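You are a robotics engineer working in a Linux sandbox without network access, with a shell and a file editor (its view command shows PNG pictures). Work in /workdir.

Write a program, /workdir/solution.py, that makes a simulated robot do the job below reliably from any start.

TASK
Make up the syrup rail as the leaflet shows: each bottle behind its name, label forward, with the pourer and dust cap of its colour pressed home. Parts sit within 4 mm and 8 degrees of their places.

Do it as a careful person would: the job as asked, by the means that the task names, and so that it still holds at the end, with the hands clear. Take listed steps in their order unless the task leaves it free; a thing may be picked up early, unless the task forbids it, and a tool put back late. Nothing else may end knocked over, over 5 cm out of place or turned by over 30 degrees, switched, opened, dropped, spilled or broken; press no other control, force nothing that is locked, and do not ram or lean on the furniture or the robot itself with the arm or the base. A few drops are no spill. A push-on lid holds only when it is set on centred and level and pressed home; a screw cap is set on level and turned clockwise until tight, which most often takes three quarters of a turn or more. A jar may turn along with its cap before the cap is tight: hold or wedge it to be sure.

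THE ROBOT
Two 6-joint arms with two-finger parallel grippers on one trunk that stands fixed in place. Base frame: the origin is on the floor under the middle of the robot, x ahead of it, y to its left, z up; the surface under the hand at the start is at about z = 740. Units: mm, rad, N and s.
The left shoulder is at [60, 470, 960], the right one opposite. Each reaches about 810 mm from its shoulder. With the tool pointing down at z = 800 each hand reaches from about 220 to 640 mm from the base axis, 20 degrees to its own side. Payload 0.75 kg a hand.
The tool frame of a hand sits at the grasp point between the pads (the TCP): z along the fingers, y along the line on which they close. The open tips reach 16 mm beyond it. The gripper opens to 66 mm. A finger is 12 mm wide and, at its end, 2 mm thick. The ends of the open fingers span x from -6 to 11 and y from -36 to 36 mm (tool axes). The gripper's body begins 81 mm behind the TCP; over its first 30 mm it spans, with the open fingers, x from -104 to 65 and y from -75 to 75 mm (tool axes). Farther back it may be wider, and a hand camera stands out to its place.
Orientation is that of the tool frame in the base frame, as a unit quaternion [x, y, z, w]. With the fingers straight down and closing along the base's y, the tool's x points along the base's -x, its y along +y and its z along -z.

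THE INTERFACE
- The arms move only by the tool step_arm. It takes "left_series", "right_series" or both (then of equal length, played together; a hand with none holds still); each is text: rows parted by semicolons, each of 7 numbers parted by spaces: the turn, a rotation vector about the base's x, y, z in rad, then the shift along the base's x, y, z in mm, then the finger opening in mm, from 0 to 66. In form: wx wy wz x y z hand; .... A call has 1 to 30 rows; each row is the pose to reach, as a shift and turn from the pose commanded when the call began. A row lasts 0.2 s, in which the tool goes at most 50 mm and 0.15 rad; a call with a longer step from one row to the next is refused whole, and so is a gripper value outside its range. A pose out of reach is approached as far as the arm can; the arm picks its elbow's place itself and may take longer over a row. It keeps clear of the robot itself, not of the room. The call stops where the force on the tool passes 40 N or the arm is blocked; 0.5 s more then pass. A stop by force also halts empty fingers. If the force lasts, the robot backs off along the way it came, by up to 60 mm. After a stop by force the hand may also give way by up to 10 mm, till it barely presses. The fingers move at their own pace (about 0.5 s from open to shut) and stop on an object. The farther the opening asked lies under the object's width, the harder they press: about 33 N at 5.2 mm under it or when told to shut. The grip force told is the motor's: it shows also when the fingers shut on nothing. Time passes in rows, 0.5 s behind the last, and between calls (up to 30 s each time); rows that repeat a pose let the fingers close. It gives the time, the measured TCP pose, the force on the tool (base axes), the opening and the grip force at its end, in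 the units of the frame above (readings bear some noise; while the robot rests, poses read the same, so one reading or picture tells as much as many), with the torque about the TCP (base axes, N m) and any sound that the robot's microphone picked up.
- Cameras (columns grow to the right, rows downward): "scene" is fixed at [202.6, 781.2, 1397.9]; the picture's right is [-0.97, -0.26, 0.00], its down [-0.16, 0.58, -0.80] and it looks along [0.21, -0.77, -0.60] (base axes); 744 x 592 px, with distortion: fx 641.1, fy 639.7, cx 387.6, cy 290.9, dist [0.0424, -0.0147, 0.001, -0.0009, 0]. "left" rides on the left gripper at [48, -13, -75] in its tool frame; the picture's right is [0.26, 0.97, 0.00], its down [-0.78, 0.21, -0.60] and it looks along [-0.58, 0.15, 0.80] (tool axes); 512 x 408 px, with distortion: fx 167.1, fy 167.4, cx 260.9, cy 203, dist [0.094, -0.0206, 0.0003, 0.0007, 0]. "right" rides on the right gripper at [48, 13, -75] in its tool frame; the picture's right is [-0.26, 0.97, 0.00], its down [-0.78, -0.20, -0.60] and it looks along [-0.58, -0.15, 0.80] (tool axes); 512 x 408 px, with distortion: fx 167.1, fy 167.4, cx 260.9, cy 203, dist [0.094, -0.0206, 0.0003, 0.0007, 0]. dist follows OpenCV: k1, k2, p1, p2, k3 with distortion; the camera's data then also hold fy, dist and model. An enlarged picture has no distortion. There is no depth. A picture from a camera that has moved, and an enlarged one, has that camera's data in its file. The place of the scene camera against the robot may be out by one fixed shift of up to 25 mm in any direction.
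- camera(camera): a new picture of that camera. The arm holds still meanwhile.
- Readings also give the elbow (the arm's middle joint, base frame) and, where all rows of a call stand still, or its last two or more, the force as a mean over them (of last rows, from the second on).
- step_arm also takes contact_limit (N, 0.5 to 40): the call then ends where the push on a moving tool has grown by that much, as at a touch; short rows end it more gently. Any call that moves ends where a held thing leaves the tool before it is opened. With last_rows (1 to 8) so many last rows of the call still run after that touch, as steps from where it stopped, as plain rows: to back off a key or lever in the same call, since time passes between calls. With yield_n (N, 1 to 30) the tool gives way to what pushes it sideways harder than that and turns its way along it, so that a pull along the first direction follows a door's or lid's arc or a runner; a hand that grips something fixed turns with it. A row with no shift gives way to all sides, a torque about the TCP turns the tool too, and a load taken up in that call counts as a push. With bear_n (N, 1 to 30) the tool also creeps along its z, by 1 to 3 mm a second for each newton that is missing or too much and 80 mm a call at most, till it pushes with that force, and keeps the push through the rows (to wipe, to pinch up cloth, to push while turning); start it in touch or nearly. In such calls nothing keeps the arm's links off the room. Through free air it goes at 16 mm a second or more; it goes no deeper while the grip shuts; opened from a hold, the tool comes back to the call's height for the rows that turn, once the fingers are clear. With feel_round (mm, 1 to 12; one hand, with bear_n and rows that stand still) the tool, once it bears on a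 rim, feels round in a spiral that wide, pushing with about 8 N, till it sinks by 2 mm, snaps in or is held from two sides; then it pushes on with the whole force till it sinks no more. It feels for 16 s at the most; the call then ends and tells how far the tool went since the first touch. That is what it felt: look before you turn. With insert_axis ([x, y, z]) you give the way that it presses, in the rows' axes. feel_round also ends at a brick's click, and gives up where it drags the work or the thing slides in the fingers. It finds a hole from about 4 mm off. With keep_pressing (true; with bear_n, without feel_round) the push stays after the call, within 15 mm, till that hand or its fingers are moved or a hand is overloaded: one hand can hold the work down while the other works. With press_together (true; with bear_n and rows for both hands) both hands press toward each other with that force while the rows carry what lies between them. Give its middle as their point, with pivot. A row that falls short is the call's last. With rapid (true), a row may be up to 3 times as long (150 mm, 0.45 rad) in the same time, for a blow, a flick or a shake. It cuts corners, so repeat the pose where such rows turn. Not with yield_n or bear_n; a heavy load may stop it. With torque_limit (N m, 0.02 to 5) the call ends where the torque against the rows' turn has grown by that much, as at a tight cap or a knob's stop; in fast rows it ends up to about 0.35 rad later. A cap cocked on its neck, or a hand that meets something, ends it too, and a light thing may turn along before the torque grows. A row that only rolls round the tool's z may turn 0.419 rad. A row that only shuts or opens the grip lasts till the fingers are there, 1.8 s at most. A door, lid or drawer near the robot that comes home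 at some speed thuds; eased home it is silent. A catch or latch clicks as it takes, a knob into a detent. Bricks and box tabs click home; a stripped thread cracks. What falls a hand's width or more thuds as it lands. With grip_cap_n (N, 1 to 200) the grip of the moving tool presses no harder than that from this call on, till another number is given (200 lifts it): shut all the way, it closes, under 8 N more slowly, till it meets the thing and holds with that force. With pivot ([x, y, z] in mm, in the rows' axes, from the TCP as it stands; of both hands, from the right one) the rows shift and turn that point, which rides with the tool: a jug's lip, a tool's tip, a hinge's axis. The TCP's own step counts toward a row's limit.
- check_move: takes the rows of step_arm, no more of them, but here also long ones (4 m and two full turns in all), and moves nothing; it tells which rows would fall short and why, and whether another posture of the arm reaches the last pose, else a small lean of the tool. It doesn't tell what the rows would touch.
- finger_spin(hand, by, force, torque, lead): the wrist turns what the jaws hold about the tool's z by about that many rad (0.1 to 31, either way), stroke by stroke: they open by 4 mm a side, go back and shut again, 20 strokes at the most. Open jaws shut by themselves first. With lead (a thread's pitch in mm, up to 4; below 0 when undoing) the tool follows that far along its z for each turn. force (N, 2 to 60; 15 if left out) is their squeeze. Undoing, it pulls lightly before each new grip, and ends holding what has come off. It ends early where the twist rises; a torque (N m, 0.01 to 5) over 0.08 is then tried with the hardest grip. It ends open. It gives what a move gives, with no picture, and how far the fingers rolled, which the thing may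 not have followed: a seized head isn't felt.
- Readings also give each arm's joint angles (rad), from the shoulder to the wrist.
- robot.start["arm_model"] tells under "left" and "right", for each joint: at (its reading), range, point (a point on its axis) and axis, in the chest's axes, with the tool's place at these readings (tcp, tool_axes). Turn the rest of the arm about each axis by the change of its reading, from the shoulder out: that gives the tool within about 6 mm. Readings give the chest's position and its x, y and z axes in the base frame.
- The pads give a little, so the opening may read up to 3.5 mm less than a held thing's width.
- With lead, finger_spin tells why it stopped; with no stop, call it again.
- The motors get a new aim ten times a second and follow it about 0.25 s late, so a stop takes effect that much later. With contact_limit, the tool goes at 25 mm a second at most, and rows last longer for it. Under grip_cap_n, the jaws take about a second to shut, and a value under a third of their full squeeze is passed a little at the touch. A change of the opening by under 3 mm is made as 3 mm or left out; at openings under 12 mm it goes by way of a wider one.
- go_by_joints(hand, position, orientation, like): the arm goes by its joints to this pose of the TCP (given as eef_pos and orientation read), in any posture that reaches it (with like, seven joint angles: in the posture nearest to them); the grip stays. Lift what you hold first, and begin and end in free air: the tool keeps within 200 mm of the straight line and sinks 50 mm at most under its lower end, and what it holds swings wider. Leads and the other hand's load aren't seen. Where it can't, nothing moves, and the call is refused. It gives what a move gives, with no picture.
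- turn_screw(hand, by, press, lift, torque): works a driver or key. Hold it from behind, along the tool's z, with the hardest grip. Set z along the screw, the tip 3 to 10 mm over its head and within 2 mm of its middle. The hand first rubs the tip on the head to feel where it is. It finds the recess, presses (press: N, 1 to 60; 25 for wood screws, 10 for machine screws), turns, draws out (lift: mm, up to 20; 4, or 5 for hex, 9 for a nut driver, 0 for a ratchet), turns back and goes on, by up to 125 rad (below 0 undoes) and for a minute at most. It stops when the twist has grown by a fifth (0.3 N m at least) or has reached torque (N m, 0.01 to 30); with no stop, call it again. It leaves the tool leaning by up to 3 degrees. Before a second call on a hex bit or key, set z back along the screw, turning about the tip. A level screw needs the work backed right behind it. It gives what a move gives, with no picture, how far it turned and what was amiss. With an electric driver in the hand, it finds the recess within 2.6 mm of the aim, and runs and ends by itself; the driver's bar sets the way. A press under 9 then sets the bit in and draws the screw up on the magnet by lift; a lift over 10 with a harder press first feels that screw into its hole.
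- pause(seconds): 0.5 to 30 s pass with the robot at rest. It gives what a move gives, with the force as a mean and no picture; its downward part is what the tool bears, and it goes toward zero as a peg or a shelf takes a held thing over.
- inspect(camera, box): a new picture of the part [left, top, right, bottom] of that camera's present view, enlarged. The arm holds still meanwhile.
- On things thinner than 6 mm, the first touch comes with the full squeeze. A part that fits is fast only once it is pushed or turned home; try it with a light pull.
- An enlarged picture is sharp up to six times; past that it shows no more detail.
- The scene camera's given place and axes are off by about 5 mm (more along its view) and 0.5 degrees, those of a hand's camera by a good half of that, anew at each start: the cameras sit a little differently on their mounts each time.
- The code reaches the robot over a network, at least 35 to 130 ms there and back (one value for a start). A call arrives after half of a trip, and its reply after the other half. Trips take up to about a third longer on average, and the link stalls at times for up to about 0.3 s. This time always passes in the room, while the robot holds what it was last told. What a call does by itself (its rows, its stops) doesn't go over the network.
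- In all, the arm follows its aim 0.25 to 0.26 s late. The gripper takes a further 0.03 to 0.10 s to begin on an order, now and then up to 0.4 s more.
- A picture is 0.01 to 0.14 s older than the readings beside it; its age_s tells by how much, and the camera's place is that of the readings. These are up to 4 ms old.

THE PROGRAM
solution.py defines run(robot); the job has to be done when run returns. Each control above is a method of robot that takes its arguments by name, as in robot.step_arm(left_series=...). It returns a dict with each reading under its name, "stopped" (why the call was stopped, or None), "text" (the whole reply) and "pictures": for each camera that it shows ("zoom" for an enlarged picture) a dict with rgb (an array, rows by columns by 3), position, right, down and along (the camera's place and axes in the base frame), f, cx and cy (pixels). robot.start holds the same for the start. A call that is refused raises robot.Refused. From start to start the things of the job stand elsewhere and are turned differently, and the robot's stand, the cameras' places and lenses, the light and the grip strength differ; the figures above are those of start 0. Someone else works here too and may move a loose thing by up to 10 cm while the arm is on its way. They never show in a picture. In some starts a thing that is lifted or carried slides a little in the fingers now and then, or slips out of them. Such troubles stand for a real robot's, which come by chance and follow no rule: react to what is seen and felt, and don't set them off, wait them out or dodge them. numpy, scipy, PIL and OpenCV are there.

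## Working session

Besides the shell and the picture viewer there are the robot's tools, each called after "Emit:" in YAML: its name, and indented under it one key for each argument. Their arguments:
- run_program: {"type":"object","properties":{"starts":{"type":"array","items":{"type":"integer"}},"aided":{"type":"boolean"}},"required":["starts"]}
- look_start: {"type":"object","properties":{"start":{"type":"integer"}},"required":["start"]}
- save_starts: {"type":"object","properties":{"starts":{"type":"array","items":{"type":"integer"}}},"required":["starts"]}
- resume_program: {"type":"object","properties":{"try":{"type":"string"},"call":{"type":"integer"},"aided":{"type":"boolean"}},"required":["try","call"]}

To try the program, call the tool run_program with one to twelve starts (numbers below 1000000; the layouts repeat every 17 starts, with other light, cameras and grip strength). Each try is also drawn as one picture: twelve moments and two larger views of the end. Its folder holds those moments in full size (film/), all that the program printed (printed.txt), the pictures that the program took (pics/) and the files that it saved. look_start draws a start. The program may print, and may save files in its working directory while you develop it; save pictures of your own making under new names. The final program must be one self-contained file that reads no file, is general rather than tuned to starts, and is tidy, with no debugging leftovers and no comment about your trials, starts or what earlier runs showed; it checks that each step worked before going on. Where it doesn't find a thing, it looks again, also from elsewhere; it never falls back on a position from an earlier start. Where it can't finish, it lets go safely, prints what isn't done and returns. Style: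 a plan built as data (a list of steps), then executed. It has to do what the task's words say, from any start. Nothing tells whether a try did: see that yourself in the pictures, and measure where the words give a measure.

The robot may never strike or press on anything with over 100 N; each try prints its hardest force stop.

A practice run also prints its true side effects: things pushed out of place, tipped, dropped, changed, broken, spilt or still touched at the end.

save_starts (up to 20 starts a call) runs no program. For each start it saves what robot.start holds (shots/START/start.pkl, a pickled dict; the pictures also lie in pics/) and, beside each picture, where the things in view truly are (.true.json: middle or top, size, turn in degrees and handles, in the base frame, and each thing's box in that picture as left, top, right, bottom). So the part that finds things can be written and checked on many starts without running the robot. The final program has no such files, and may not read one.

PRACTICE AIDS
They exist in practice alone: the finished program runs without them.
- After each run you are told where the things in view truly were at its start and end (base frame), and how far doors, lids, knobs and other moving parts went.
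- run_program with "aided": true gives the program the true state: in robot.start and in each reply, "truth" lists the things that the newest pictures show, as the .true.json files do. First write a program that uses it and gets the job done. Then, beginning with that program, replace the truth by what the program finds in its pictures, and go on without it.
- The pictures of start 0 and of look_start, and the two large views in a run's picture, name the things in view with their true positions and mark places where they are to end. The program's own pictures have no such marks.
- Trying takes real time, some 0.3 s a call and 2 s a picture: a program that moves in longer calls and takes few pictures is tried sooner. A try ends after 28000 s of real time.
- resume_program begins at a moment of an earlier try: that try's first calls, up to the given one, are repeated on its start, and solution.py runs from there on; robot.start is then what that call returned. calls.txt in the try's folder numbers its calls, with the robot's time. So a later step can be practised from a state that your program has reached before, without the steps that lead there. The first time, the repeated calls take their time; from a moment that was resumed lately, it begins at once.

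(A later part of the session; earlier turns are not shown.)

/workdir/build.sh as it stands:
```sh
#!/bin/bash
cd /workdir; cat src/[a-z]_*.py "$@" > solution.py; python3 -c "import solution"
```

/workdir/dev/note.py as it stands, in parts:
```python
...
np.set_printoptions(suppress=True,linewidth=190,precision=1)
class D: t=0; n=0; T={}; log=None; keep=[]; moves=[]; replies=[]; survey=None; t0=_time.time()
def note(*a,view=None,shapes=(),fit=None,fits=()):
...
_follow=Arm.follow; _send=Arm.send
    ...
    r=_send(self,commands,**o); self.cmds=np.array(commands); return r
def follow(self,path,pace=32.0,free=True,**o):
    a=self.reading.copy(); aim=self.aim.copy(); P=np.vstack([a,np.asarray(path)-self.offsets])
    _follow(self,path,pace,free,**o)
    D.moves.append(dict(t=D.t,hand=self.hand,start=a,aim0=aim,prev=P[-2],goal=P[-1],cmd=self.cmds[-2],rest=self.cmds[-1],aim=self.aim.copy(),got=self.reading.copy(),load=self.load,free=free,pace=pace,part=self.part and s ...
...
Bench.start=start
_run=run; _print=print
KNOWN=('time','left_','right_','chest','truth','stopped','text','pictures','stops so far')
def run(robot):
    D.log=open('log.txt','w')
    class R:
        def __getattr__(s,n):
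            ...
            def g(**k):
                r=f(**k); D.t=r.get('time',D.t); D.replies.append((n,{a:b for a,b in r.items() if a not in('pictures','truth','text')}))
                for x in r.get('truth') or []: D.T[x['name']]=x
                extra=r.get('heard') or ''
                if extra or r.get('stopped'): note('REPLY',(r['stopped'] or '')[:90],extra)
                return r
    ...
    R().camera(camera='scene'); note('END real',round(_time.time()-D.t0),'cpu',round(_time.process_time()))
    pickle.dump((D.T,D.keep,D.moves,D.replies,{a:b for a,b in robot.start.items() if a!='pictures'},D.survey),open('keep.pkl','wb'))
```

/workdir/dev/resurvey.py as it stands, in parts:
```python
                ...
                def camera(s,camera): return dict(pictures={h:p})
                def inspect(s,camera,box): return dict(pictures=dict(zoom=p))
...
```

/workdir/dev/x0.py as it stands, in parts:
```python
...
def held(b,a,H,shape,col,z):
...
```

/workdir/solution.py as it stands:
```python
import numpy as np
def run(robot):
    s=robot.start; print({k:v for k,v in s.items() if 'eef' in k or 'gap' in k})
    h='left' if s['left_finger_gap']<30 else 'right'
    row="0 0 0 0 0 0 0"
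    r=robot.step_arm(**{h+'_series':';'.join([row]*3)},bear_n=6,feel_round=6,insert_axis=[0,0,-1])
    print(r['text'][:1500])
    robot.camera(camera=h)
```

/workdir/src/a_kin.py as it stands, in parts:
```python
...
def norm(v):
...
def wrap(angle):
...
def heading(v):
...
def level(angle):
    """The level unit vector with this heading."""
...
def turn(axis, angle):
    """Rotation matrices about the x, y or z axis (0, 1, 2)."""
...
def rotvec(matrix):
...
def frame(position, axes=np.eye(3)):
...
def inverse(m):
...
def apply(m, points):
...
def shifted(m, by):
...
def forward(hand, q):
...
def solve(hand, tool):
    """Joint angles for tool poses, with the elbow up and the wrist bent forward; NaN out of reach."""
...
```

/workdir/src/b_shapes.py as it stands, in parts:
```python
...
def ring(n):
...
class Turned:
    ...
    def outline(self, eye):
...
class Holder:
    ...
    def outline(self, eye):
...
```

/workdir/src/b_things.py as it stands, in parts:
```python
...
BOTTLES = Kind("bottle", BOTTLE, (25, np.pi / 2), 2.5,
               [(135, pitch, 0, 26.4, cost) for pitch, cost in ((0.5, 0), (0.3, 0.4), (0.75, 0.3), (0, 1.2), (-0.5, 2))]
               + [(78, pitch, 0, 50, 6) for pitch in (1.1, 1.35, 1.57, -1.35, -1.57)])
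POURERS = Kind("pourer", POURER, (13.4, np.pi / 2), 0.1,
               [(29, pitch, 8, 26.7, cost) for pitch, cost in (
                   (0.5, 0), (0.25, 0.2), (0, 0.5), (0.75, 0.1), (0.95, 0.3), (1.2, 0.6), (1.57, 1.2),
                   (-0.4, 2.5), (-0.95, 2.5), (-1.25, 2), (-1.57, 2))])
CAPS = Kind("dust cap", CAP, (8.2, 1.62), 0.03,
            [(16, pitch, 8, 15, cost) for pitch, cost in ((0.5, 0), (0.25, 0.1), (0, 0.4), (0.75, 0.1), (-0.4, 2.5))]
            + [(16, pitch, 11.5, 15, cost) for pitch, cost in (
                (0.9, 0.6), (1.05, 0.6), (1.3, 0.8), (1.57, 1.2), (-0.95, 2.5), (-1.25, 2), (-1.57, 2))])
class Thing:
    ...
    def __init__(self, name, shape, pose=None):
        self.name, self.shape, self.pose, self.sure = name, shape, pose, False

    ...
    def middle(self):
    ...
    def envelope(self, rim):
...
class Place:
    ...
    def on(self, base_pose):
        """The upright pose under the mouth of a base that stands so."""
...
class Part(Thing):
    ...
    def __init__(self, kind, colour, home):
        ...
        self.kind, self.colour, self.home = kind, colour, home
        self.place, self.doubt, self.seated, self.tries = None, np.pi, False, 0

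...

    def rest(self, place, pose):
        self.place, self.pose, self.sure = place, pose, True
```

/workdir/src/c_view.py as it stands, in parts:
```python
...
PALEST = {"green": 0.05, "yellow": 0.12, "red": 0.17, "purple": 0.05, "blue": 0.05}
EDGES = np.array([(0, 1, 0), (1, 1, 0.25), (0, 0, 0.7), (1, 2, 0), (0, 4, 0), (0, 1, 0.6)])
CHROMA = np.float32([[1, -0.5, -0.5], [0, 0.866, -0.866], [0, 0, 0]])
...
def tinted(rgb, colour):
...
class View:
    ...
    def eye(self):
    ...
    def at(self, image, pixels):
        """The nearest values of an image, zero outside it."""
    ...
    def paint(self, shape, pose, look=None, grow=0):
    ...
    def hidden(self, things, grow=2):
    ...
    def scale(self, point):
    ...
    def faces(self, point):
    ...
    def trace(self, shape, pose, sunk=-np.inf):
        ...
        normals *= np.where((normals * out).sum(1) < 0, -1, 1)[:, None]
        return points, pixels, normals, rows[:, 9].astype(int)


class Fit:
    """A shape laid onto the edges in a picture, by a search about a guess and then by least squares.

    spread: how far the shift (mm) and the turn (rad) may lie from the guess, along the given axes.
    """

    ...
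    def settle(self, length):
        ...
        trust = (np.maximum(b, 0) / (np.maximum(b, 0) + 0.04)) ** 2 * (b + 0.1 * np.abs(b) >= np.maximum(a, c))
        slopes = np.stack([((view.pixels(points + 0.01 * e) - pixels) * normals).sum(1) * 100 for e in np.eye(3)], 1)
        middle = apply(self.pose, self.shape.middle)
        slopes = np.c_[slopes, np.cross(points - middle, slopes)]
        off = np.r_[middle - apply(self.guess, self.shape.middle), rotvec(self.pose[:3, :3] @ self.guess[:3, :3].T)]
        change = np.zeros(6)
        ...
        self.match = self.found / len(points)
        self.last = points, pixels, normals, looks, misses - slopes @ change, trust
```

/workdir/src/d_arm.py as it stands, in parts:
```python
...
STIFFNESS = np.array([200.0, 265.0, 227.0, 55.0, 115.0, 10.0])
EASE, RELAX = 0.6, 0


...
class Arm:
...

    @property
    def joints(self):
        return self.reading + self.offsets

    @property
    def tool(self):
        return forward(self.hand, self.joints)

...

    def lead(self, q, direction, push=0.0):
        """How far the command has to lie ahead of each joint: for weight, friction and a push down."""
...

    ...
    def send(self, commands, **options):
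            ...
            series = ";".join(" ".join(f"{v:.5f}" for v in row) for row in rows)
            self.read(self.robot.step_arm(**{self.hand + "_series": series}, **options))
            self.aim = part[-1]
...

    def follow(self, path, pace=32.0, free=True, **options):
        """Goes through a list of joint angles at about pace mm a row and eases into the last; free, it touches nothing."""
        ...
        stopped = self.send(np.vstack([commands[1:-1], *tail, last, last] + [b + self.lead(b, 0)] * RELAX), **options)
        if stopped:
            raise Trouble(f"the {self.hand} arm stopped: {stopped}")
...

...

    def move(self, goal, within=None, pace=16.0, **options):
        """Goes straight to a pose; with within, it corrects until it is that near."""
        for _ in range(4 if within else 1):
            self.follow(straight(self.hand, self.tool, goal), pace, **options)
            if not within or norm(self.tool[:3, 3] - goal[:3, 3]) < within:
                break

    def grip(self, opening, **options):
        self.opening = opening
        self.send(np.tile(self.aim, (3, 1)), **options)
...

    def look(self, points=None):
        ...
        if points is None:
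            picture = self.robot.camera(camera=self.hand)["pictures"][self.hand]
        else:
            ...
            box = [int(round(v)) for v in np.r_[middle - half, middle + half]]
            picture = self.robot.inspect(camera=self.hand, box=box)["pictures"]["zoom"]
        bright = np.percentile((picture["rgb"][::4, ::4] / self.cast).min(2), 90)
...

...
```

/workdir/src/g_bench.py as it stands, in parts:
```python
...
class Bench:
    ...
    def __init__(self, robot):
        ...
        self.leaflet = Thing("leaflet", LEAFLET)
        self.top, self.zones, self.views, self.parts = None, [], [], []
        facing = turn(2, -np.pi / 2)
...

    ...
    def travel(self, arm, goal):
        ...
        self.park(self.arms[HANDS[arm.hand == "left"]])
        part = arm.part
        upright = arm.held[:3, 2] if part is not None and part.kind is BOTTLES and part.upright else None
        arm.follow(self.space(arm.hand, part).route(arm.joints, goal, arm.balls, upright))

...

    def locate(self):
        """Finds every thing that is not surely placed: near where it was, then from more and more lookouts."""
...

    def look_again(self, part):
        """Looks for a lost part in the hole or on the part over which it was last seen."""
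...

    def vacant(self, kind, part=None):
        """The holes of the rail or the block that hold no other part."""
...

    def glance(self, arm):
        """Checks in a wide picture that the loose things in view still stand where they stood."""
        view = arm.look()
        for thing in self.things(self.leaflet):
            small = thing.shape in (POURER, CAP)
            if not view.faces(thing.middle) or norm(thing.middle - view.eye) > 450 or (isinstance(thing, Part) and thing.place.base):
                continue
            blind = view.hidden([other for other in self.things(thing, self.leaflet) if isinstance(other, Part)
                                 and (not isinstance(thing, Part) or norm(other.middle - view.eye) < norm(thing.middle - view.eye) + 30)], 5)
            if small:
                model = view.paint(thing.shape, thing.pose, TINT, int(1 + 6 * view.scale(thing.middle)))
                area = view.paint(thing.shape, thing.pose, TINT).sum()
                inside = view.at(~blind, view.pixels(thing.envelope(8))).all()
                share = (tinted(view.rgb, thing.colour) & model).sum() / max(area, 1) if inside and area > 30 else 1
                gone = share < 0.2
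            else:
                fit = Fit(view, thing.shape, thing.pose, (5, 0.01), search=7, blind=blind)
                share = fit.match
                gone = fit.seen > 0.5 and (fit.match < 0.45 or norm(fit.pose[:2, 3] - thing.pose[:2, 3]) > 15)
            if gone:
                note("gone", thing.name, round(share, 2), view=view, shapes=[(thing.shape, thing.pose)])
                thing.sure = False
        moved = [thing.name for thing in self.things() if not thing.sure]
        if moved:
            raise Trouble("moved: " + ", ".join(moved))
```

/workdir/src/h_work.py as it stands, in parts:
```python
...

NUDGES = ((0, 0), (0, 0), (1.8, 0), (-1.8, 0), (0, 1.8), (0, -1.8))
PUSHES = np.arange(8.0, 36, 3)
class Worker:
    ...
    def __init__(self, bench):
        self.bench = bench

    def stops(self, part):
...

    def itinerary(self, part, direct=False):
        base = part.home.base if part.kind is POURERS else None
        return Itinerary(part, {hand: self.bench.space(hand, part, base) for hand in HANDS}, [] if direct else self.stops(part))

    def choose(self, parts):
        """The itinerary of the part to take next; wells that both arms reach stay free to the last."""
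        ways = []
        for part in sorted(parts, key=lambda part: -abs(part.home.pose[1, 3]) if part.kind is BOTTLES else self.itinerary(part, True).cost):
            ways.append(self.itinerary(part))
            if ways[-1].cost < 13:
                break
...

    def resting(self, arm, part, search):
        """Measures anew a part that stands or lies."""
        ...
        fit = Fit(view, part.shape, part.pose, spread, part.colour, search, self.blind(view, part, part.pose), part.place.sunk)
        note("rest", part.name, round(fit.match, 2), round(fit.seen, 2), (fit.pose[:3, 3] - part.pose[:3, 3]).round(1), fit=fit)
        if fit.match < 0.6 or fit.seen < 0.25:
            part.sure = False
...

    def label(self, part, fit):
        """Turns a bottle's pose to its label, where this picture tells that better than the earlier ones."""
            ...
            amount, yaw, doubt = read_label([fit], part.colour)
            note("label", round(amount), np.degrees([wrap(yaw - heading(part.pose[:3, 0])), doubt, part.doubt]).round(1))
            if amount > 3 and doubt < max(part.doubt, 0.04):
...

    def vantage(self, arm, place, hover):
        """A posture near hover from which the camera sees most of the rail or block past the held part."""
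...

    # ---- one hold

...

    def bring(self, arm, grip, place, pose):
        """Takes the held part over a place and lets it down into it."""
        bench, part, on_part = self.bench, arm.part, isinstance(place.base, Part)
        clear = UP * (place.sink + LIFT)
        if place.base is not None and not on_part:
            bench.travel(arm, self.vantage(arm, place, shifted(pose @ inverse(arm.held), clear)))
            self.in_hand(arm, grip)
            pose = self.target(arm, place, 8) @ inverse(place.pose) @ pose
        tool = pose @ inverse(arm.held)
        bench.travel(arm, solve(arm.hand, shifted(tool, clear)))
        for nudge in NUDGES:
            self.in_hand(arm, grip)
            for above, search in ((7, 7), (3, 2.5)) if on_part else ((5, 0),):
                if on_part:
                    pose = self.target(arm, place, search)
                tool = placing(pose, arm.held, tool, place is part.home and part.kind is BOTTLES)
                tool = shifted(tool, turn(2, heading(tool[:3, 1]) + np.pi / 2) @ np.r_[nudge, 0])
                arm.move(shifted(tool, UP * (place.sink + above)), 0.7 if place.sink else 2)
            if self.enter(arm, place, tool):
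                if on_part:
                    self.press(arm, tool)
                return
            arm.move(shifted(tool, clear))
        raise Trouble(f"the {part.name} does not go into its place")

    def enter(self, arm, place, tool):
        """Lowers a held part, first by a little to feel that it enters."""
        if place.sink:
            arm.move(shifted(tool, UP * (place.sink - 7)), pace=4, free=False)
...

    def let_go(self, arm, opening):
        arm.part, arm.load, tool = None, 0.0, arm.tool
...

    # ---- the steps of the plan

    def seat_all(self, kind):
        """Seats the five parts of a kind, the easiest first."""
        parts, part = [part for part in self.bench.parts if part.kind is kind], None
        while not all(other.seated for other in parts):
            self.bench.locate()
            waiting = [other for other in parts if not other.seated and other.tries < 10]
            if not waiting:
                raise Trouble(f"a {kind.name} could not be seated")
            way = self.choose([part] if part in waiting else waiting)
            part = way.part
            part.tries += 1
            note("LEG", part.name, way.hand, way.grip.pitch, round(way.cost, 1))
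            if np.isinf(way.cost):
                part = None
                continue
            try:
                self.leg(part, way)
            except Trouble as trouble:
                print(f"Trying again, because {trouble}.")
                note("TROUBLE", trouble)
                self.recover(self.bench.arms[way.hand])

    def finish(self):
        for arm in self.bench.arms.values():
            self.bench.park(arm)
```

```bash
cd /workdir && rm -rf tmp/src022 && cp -r src tmp/src022 && cat > tmp/ed1.py <<'E'
import re
def sub(f,a,b,n=1):
    s=open('src/'+f).read(); assert s.count(a)>=1,(f,a); assert n==0 or s.count(a)==n,(f,a,s.count(a)); open('src/'+f,'w').write(s.replace(a,b))
def cut(f,a,b,new):
    s=open('src/'+f).read(); i=s.index(a); j=s.index(b,i) if b else len(s); open('src/'+f,'w').write(s[:i]+new+s[j:])
E
cat > tmp/ed2.py <<'E'
exec(open('tmp/ed1.py').read())
# view
sub('c_view.py',"(0, 4, 0), (0, 1, 0.6)","(0, 4, 1.2), (0, 1, 0.6)")
sub('c_view.py','''        return points, pixels, normals, rows[:, 9].astype(int)
''','''        return points, pixels, normals, rows[:, 9].astype(int)

    def slopes(self, points, normals, middle):
        """By how many pixels an outline moves outward for each mm of shift and each rad of turn about middle."""
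        moves = self.pixels(points[:, None] + 0.01 * np.eye(3)) - self.pixels(points)[:, None]
        slopes = 100 * (moves * normals[:, None]).sum(2)
        return np.c_[slopes, np.cross(points - middle, slopes)]
''')
cut('c_view.py',"        slopes = np.stack([((view.pixels","        off = ",'''        middle = apply(self.pose, self.shape.middle)
        slopes = view.slopes(points, normals, middle)
''')
sub('c_view.py',"misses - slopes @ change, trust\n","misses - slopes @ change, trust  #dev\n")
# arm
sub('d_arm.py',"EASE, RELAX = 0.6, 0\n","")
cut('d_arm.py',"    def follow(","        if stopped:",'''    def follow(self, path, pace=32.0, free=True, ease=False, **options):
        """Goes through a list of joint angles at about pace mm a row; free, it touches nothing."""
        start, commands = self.reading, [self.aim]
        path = np.vstack([start, np.asarray(path) - self.offsets])
        for a, b in zip(path, path[1:]):
            direction = np.clip((b - a) / 0.0015, -1, 1)
            rows = self.rows_between(a, b, pace, min(pace / 290, 0.11))
            commands += list(rows + self.lead(rows, direction))
        last, rest = commands[-1], commands[-2] - commands[-1]
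        shares = 0.6 ** np.arange(1, 12 if ease else 2)
        tail = [last + rest * share for share in shares if np.abs(rest).max() * share > 0.0007]
        stopped = self.send(commands[1:-1] + tail + [last, last, path[-1] + self.lead(path[-1], 0)], **options)
''')
cut('d_arm.py',"    def move(","    def grip(",'''    def move(self, goal, within=None, pace=16.0, **options):
        """Goes straight to a pose; with within, it eases in and corrects until its tip is that near."""
        tip = np.zeros(3) if self.part is None else self.held[:3, 3]
        for _ in range(4 if within else 1):
            self.follow(straight(self.hand, self.tool, goal), pace, ease=bool(within), **options)
            if not within or norm((apply(self.tool, tip) - apply(goal, tip)) * [1, 1, 0.5]) < within:
                break

''')
sub('d_arm.py','''    def lead(self, q''','''    def call(self, control, **arguments):
        try:
            return getattr(self.robot, control)(**arguments)
        except self.robot.Refused as refusal:
            raise Trouble(f"{control} was refused: {refusal}") from None

    def lead(self, q''')
sub('d_arm.py','self.robot.step_arm(**{','self.call("step_arm", **{')
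sub('d_arm.py','self.robot.camera(camera','self.call("camera", camera')
sub('d_arm.py','self.robot.inspect(camera','self.call("inspect", camera')
# things
sub('b_things.py',"((0.5, 0), (0.3, 0.4), (0.75, 0.3), (0, 1.2), (-0.5, 2))","((0.5, 0), (0.3, 0.2), (0.75, 0.9), (0, 1.0), (-0.5, 2))")
sub('b_things.py',"self.name, self.shape, self.pose, self.sure = name, shape, pose, False","self.name, self.shape, self.pose = name, shape, pose\n        self.sure, self.searches = False, 0")
sub('b_things.py',"self.place, self.doubt, self.seated, self.tries = None, np.pi, False, 0","self.place, self.doubt, self.tries = None, np.pi, 0\n        self.seated = self.snapped = False")
sub('b_things.py','''    def rest(self''','''    @property
    def twist(self):
        """By how much it is turned from its home."""
        return wrap(heading(self.pose[:3, 0]) - heading(self.home.pose[:3, 0]))

    def rest(self''')
# bench
cut('g_bench.py',"    def locate(self)","    def look_again",'''    def lost(self):
        return [thing for thing in [self.rail, self.block] + self.parts if not thing.sure and thing.searches < 2]

    def locate(self):
        """Finds every thing that is not surely placed: near where it was, then from more and more lookouts."""
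        for part in self.lost():
            if isinstance(part, Part) and part.pose is not None:
                self.look_again(part)
        for shift in [None] + LOOKOUT_SHIFTS:
            if not self.lost():
                return
            views, self.views = self.views or (self.look_around(self.lost()) if shift is None else self.tour(shift)), []
            if views:
                self.find_holders(views)
                self.find_bottles(views)
                for colour, point in self.colours_by_side(views):
                    self.identify([part for part in self.missing(POURERS) + self.missing(CAPS) if part.colour == colour],
                                  point + UP * 15, 150)
        for thing in self.lost():
            thing.searches += 1

''')
cut('g_bench.py',"    def glance(",None,'''    def glance(self, arm):
        """Checks in a wide picture that the loose things in view still stand where they stood."""
        view = arm.look()
        moved = [thing for thing in self.known(self.leaflet)
                 if view.faces(thing.middle) and norm(thing.middle - view.eye) < 450 and self.gone(view, thing)]
        for thing in moved:
            note("gone", thing.name, view=view, shapes=[(thing.shape, thing.pose)])
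            thing.sure = False
        if moved:
            raise Trouble("this is not where it was: " + ", ".join(thing.name for thing in moved))

    def gone(self, view, thing):
        """Whether a picture shows that a thing that rested on the table has left its spot."""
        if isinstance(thing, Part) and thing.place.base is not None:
            return False
        distance = norm(thing.middle - view.eye) + 30 if isinstance(thing, Part) else np.inf
        blind = view.hidden([part for part in self.things(thing)
                             if isinstance(part, Part) and norm(part.middle - view.eye) < distance], 5)
        if thing.shape not in (POURER, CAP):
            fit = Fit(view, thing.shape, thing.pose, (5, 0.01), search=7, blind=blind)
            return fit.seen > 0.5 and (fit.match < 0.45 or norm(fit.pose[:2, 3] - thing.pose[:2, 3]) > 15)
        around = view.paint(thing.shape, thing.pose, TINT, int(1 + 6 * view.scale(thing.middle)))
        area = view.paint(thing.shape, thing.pose, TINT).sum()
        in_sight = view.at(~blind, view.pixels(thing.envelope(8))).all() and area > 30
        return in_sight and (tinted(view.rgb, thing.colour) & around).sum() < 0.2 * area
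''')
sub('g_bench.py','''    def vacant(self''','''    def stack(self, part):
        """The part and those that sit on it."""
        above = [other for other in self.parts if other.place is not None and other.place.base is part]
        return [part] + [thing for other in above for thing in self.stack(other)]

    def vacant(self''')
# work
sub('h_work.py',"((0, 0), (0, 0), (1.8, 0), (-1.8, 0), (0, 1.8), (0, -1.8))","((0, 0), (0, 0), (2.5, 0), (-2.5, 0), (0, 2.5), (0, -2.5))")
cut('h_work.py',"    def itinerary(","    def choose(",'''    def itinerary(self, part, direct=False):
        touched = self.bench.stack(part) + [part.home.base] * (part.kind is POURERS)
        spaces = {hand: self.bench.space(hand, *touched) for hand in HANDS}
        return Itinerary(part, spaces, [] if direct or self.nearly_home(part) else self.stops(part))

    @staticmethod
    def nearly_home(part):
        return part.place is part.home and (part.kind is not BOTTLES or abs(part.twist) < 0.5)

''')
cut('h_work.py',"    def resting(","    def label(",'''    def measure(self, view, thing, spread, search, without=()):
        """Fits a thing that is at rest, with a wider search if the narrow one does not find it well."""
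        blind, fits = self.blind(view, thing, thing.pose, without), []
        sunk = thing.place.sunk if isinstance(thing, Part) else -np.inf
        for reach in (search, 1.5 * search + 5):
            fits.append(Fit(view, thing.shape, thing.pose, spread, thing.colour, reach, blind, sunk))
            if fits[0].match > 0.75:
                break
        return max(fits, key=lambda fit: fit.match + 0.05 * (fit is fits[0]))

    def resting(self, arm, part, search):
        """Measures anew a part that stands or lies."""
        view = arm.look(part.envelope(4 + search))
        spread = (6, 6, 3, 0.015, 0.015, 0.001 if part.upright else 0.15)
        fit = self.measure(view, part, spread, search, self.bench.stack(part)[1:])
        note("rest", part.name, round(fit.match, 2), round(fit.seen, 2), (fit.pose[:3, 3] - part.pose[:3, 3]).round(1), fit=fit)
        if fit.match < 0.6 or fit.seen < 0.25:
            part.sure = False
            raise Trouble(f"the {part.name} is not where it was")
        part.pose = fit.pose
        self.label(part, fit)

''')
sub('h_work.py',"np.degrees([wrap(yaw - heading(part.pose[:3, 0])), doubt, part.doubt]).round(1))","np.degrees([wrap(yaw - heading(part.pose[:3, 0])), doubt, part.doubt]).round(1))")
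sub('h_work.py','''.round(1),
             np.degrees(rotvec((inverse''','''.round(1), np.degrees(rotvec((inverse''')
cut('h_work.py',"    def vantage(","    # ---- one hold",'''    def vantages(self, arm, place, hover):
        """Two postures near hover from which the camera tells best, past the held part, where a hole is."""
        part, base, mouth, options = arm.part, place.base, apply(place.pose, UP * place.sink), []
        prior = np.diag(np.array([5, 5, 2.5, 0.015, 0.015, 0.015]) ** -2)
        for aside in np.vstack([0 * UP] + [ring(10) * radius for radius in (40, 75, 115)]):
            tool = shifted(hover, aside)
            q = solve(arm.hand, tool)
            if self.bench.free(arm, q, 10):
                view, part.pose = arm.view(arm.wide, tool), tool @ arm.held
                points, pixels, normals, looks = view.trace(base.shape, base.pose)
                shown = view.at(~self.blind(view, base, base.pose, [part]), pixels) & (norm(points - mouth) < 130)
                slopes = view.slopes(points, normals, mouth) * (shown * np.where(looks == BRASS, 0.2, 0.5))[:, None]
                doubt = np.sqrt(np.linalg.inv(slopes.T @ slopes + prior)[:2, :2].trace())
                options.append((doubt + norm(aside) / 200, aside, q))
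        options.sort(key=lambda option: option[0])
        options[1:] = [option for option in options[1:] if norm(option[1] - options[0][1]) > 45]
        note("vantage", [(round(cost, 1), aside[:2].round()) for cost, aside, _ in options[:2]])
        return [q for _, _, q in options[:2]]

    def target(self, arm, place, search):
        """Measures the rail, block, bottle or pourer that the held part is to go into; gives the pose in it."""
        part, base = arm.part, place.base
        part.pose = arm.tool @ arm.held
        if isinstance(base, Part):
            corners = np.array(list(itertools.product((-24, 24), (-24, 24), (-50, 12))))
            view = arm.look(apply(base.pose, UP * base.shape.length) + corners)
            fit = self.measure(view, base, (4, 4, 2, 0.01, 0.01, 0.001), search, [part])
        else:
            points = view_points = apply(base.pose, base.shape.outline(UP * 1e3)[:, :3])
            view = arm.look(points[norm(points - place.pose[:3, 3]) < 130])
            fit = self.measure(view, base, (5, 5, 2.5, 0.015, 0.015, 0.015), search, [part])
        note("target", base.name, round(fit.match, 2), round(fit.seen, 2), (place.on(fit.pose)[:3, 3] - place.pose[:3, 3]).round(1), fit=fit)
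        if fit.seen < 0.06:
            return place.pose
        if fit.match < 0.55:
            base.sure = False
            raise Trouble(f"the {base.name} is not where it was")
        if isinstance(base, Part):
            base.pose = fit.pose
        return place.on(fit.pose)

'''.replace("view_points = ",""))
cut('h_work.py',"    def bring(","    def enter(",'''    def bring(self, arm, grip, place, pose):
        """Takes the held part over a place and lets it down into it."""
        bench, part, on_part = self.bench, arm.part, isinstance(place.base, Part)
        clear, spin, tool = UP * (place.sink + LIFT), inverse(place.pose) @ pose, pose @ inverse(arm.held)
        vantages = [] if on_part or place.base is None else self.vantages(arm, place, shifted(tool, clear))
        for nudge in NUDGES:
            if vantages:
                bench.travel(arm, vantages.pop(0))
                self.in_hand(arm, grip)
                pose = self.target(arm, place, 8) @ spin
                tool = pose @ inverse(arm.held)
            if norm(arm.tool[:3, 3] - tool[:3, 3] - clear) > 8:
                bench.travel(arm, solve(arm.hand, shifted(tool, clear)))
            self.in_hand(arm, grip)
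            for above, search, within in ((7, 7, 2), (3, 2.5, 0.7)) if on_part else ((5, 0, 0.7 if place.sink else 2),):
                if on_part:
                    pose = self.target(arm, place, search)
                tool = placing(pose, arm.held, tool, place is part.home and part.kind is BOTTLES)
                tool = shifted(tool, turn(2, heading(tool[:3, 1]) + np.pi / 2) @ np.r_[nudge, 0])
                arm.move(shifted(tool, UP * (place.sink + above)), within)
            if self.enter(arm, place, tool):
                if on_part:
                    self.press(arm, tool)
                return
            arm.move(shifted(tool, clear), free=False)
        raise Trouble(f"the {part.name} does not go into its place")

''')
cut('h_work.py',"    def let_go(","    # ---- the steps",'''    def untwist(self, arm):
        """Turns a held bottle in its well till its label faces forward."""
        pose = arm.tool @ arm.held
        turned = frame(pose[:3, 3], turn(2, -arm.part.twist) @ pose[:3, :3])
        arm.move(turned @ inverse(arm.held), 1.5, pace=5, free=False)

    def let_go(self, arm, opening):
        arm.part, arm.load, tool = None, 0.0, arm.tool
        arm.grip(opening)
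        arm.move(backed(tool, STANDOFF), free=False)

    def stands(self, bottle):
        """Looks, from in front if need be, whether a bottle stands in its well with its label forward."""
        bench = self.bench
        for side in np.array([0.6, -0.6, 0.9, -0.9]) * np.sign(bottle.pose[1, 3]):
            arm = bottle.doubt > 0.05 and bench.face(bottle.middle, heading(bottle.pose[:3, 0]) + side, 170,
                                                     bench.stack(bottle) + [bench.rail])
            if arm:
                self.resting(arm, bottle, 8)
        miss = norm(bottle.pose[:3, 3] - bottle.home.pose[:3, 3])
        note("stands", bottle.name, round(miss, 1), round(np.degrees(bottle.twist), 1), round(np.degrees(bottle.doubt), 1))
        return miss < 9 and abs(bottle.twist) < 0.07 and bottle.doubt < 0.1

    def sits(self, arm, part):
        """Looks whether a pourer or cap that has snapped in sits as low as it should."""
        home, base = part.home, part.home.base
        view = arm.look(np.vstack([part.envelope(6), apply(base.pose, ring(8) * 27 + UP * (base.shape.length - 50))]))
        under = self.measure(view, base, (4, 4, 2, 0.01, 0.01, 0.001), 5, self.bench.stack(part))
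        pose = home.on(under.pose)
        fit = Fit(view, part.shape, pose, (0.5, 0.5, 5, 0.01, 0.01, 0.001), part.colour, 5,
                  view.hidden(self.bench.stack(part)[1:], 1), home.sunk)
        note("sits", part.name, round(under.match, 2), round(fit.match, 2), (fit.pose[:3, 3] - pose[:3, 3]).round(1), part.snapped, fit=fit, fits=[under])
        if fit.match < 0.5:
            self.resting(arm, part, 14)
            return False
        part.pose = fit.pose
        return fit.pose[2, 3] - pose[2, 3] < (4 if part.snapped else 1 if part.tries > 3 else -np.inf)

    def leg(self, part, way):
        """Takes a part, sets it right at its home or moves it on, lets go and looks how it stands."""
        arm, place = self.bench.arms[way.hand], part.home
        self.take(arm, part, way)
        if not self.nearly_home(part):
            part.snapped = False
            place = self.carry(arm, way)
        elif part.kind is BOTTLES:
            self.untwist(arm)
        else:
            self.press(arm, arm.tool)
        part.rest(place, arm.tool @ arm.held)
        part.snapped |= "snap" in arm.sounds
        part.doubt += 0.05
        self.let_go(arm, way.grip.opening)
        if place is part.home and part.kind is not BOTTLES:
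            part.seated = self.sits(arm, part)
        else:
            self.resting(arm, part, 8)
            part.seated = place is part.home and self.stands(part)

    def recover(self):
        """After a trouble: lowers what a hand still holds till it touches, opens the hand and draws it back."""
        for arm in self.bench.arms.values():
            part = arm.part
            if part is not None:
                part.pose, part.sure = arm.tool @ arm.held, False
                with contextlib.suppress(Trouble):
                    if arm.grip(0) > 8:
                        drop = TABLE - 4 - part.envelope(0)[:, 2].min()
                        arm.move(shifted(arm.tool, UP * drop), pace=5, free=False, contact_limit=8)
                with contextlib.suppress(Trouble):
                    self.let_go(arm, min(max(arm.gap, 26) + 16, 66))

''')
cut('h_work.py',"    def seat_all(",None,'''    def seat_all(self, kind):
        """Seats the five parts of a kind, the easiest first; one that is set down on its way goes on next."""
        parts = [part for part in self.bench.parts if part.kind is kind]
        while not all(part.seated for part in parts):
            self.bench.locate()
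            waiting = [part for part in parts if part.sure and not part.seated and part.tries < 10]
            if not waiting:
                raise Trouble(f"a {kind.name} could not be found or seated")
            way = self.choose([self.last] if self.last in waiting else waiting)
            way.part.tries += 1
            note("LEG", way.part.name, way.hand, way.grip.pitch, round(way.cost, 1))
            self.last = way.part if np.isfinite(way.cost) else None
            if self.last is not None:
                self.leg(way.part, way)

    def review(self):
        """Looks once more at each bottle with what sits on it, and sets right what has not stayed so."""
        bench = self.bench
        bench.locate()
        for bottle in [part for part in bench.parts if part.kind is BOTTLES]:
            bottle.doubt, bottle.seated = np.pi, False
            bottle.seated = self.stands(bottle)
            for part in bench.stack(bottle)[1:]:
                part.seated = False
                part.seated = self.sits(bench.active, part)
        for kind in (BOTTLES, POURERS, CAPS):
            self.seat_all(kind)

    def clear(self):
        for arm in self.bench.arms.values():
            self.bench.park(arm)
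''')
sub('h_work.py',"        self.bench = bench\n","        self.bench, self.last = bench, None\n")
sub('g_bench.py',"        part = arm.part\n        upright","        part, self.active = arm.part, arm\n        upright")
sub('g_bench.py',"self.top, self.zones, self.views, self.parts = None, [], [], []","self.top, self.zones, self.views, self.parts, self.active = None, [], [], [], None")
cut('i_run.py',"def run(",None,'''PATIENCE = 16


def attempt(worker, step, arguments):
    """Does a step of the plan, and takes it up again after each trouble; tells whether it got done."""
    for _ in range(PATIENCE):
        try:
            step(*arguments)
            return True
        except Trouble as trouble:
            print(f"Trouble: {trouble}.")
            note("TROUBLE", trouble)
            worker.recover()
    return False


def run(robot):
    bench = Bench(robot)
    worker = Worker(bench)
    plan = [("find the rail and measure the arms", bench.start, ()),
            ("stand each bottle behind its name", worker.seat_all, (BOTTLES,)),
            ("press the pourers into the bottles", worker.seat_all, (POURERS,)),
            ("press the dust caps onto the pourers", worker.seat_all, (CAPS,)),
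            ("look the rail over", worker.review, ()),
            ("take the hands clear", worker.clear, ())]
    for k, (name, step, arguments) in enumerate(plan):
        if not attempt(worker, step, arguments):
            attempt(worker, worker.clear, ())
            print("Not done:", "; ".join(name for name, _, _ in plan[k:-1]))
            print("Not in place:", ", ".join(part.name for part in bench.parts if not part.seated))
            return
        print("Done:", name)
''')
E
python3 tmp/ed2.py && cat > tmp/ed3.py <<'E'
s=open('dev/note.py').read()
s=s.replace("def follow(self,path,pace=32.0,free=True,**o):","def follow(self,path,pace=32.0,free=True,ease=False,**o):").replace("_follow(self,path,pace,free,**o)","_follow(self,path,pace,free,ease,**o)")
s=s.replace("for x in r.get('truth') or []: D.T[x['name']]=x","""for x in r.get('truth') or []:
                    o=D.T.get(x['name']); D.T[x['name']]=x
                    if o is None or o['centre']!=x['centre'] or o.get('yaw')!=x.get('yaw'): D.H.append((D.t,x['name'],x['centre'],x.get('yaw')))""")
s=s.replace("class D: t=0;","class D: H=[]; t=0;").replace("D.survey),open(","D.survey,D.H),open(")
s=s.replace("_run=run;","""_enter=Worker.enter
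def enter(self,arm,place,tool):
    if D.T and place.base is not None:
        arm.look(); p=D.T.get(arm.part.name); b=D.T.get({'rail':'bottle rail'}.get(place.base.name,place.base.name))
        if p and b:
            c=np.array(b['centre'],float)
            if place.base is self.bench.rail: c=c+level(np.radians(b['yaw']))*place.local[0,3]
            note('TRUE',(np.array(p['centre'])-c)[:2].round(1),'arm',(apply(arm.tool,arm.held[:3,3])-apply(tool,arm.held[:3,3]))[:2].round(1))
    return _enter(self,arm,place,tool)
Worker.enter=enter
_run=run;""")
open('dev/note.py','w').write(s)
E
python3 tmp/ed3.py; ./build.sh dev/note.py; python3 - <<'E'
import pickle
T=pickle.load(open('/workdir/runs/019_start0/keep.pkl','rb'))[0]
print(list(T)); print(T['mint bottle'])
E
```

```text
['bottle rail', 'mint bottle', 'honey bottle', 'berry bottle', 'violet bottle', 'orgeat bottle', 'green pourer', 'green dust cap', 'yellow pourer', 'yellow dust cap', 'red pourer', 'red dust cap', 'purple pourer', 'purple dust cap', 'blue pourer', 'blue dust cap', 'ring arm']
{'name': 'mint bottle', 'centre': [517.0, 233.0, 820.0], 'size': [50.0, 50.0, 140.0], 'yaw': -96.0, 'tilt': 0, 'foot_top_z': [750.0, 890.0]}
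```

```bash
cd /workdir && cat > tmp/ed2.py <<'E'
exec(open('tmp/ed1.py').read())
sub('b_things.py','''        self.place, self.pose, self.sure = place, pose, True''','''        self.place = self.home if place.local is self.home.local else place
        self.pose, self.sure = pose, True
        self.seated &= self.place is self.home''')
E
python3 tmp/ed2.py; ./build.sh dev/note.py
```

```text
(no output)
```

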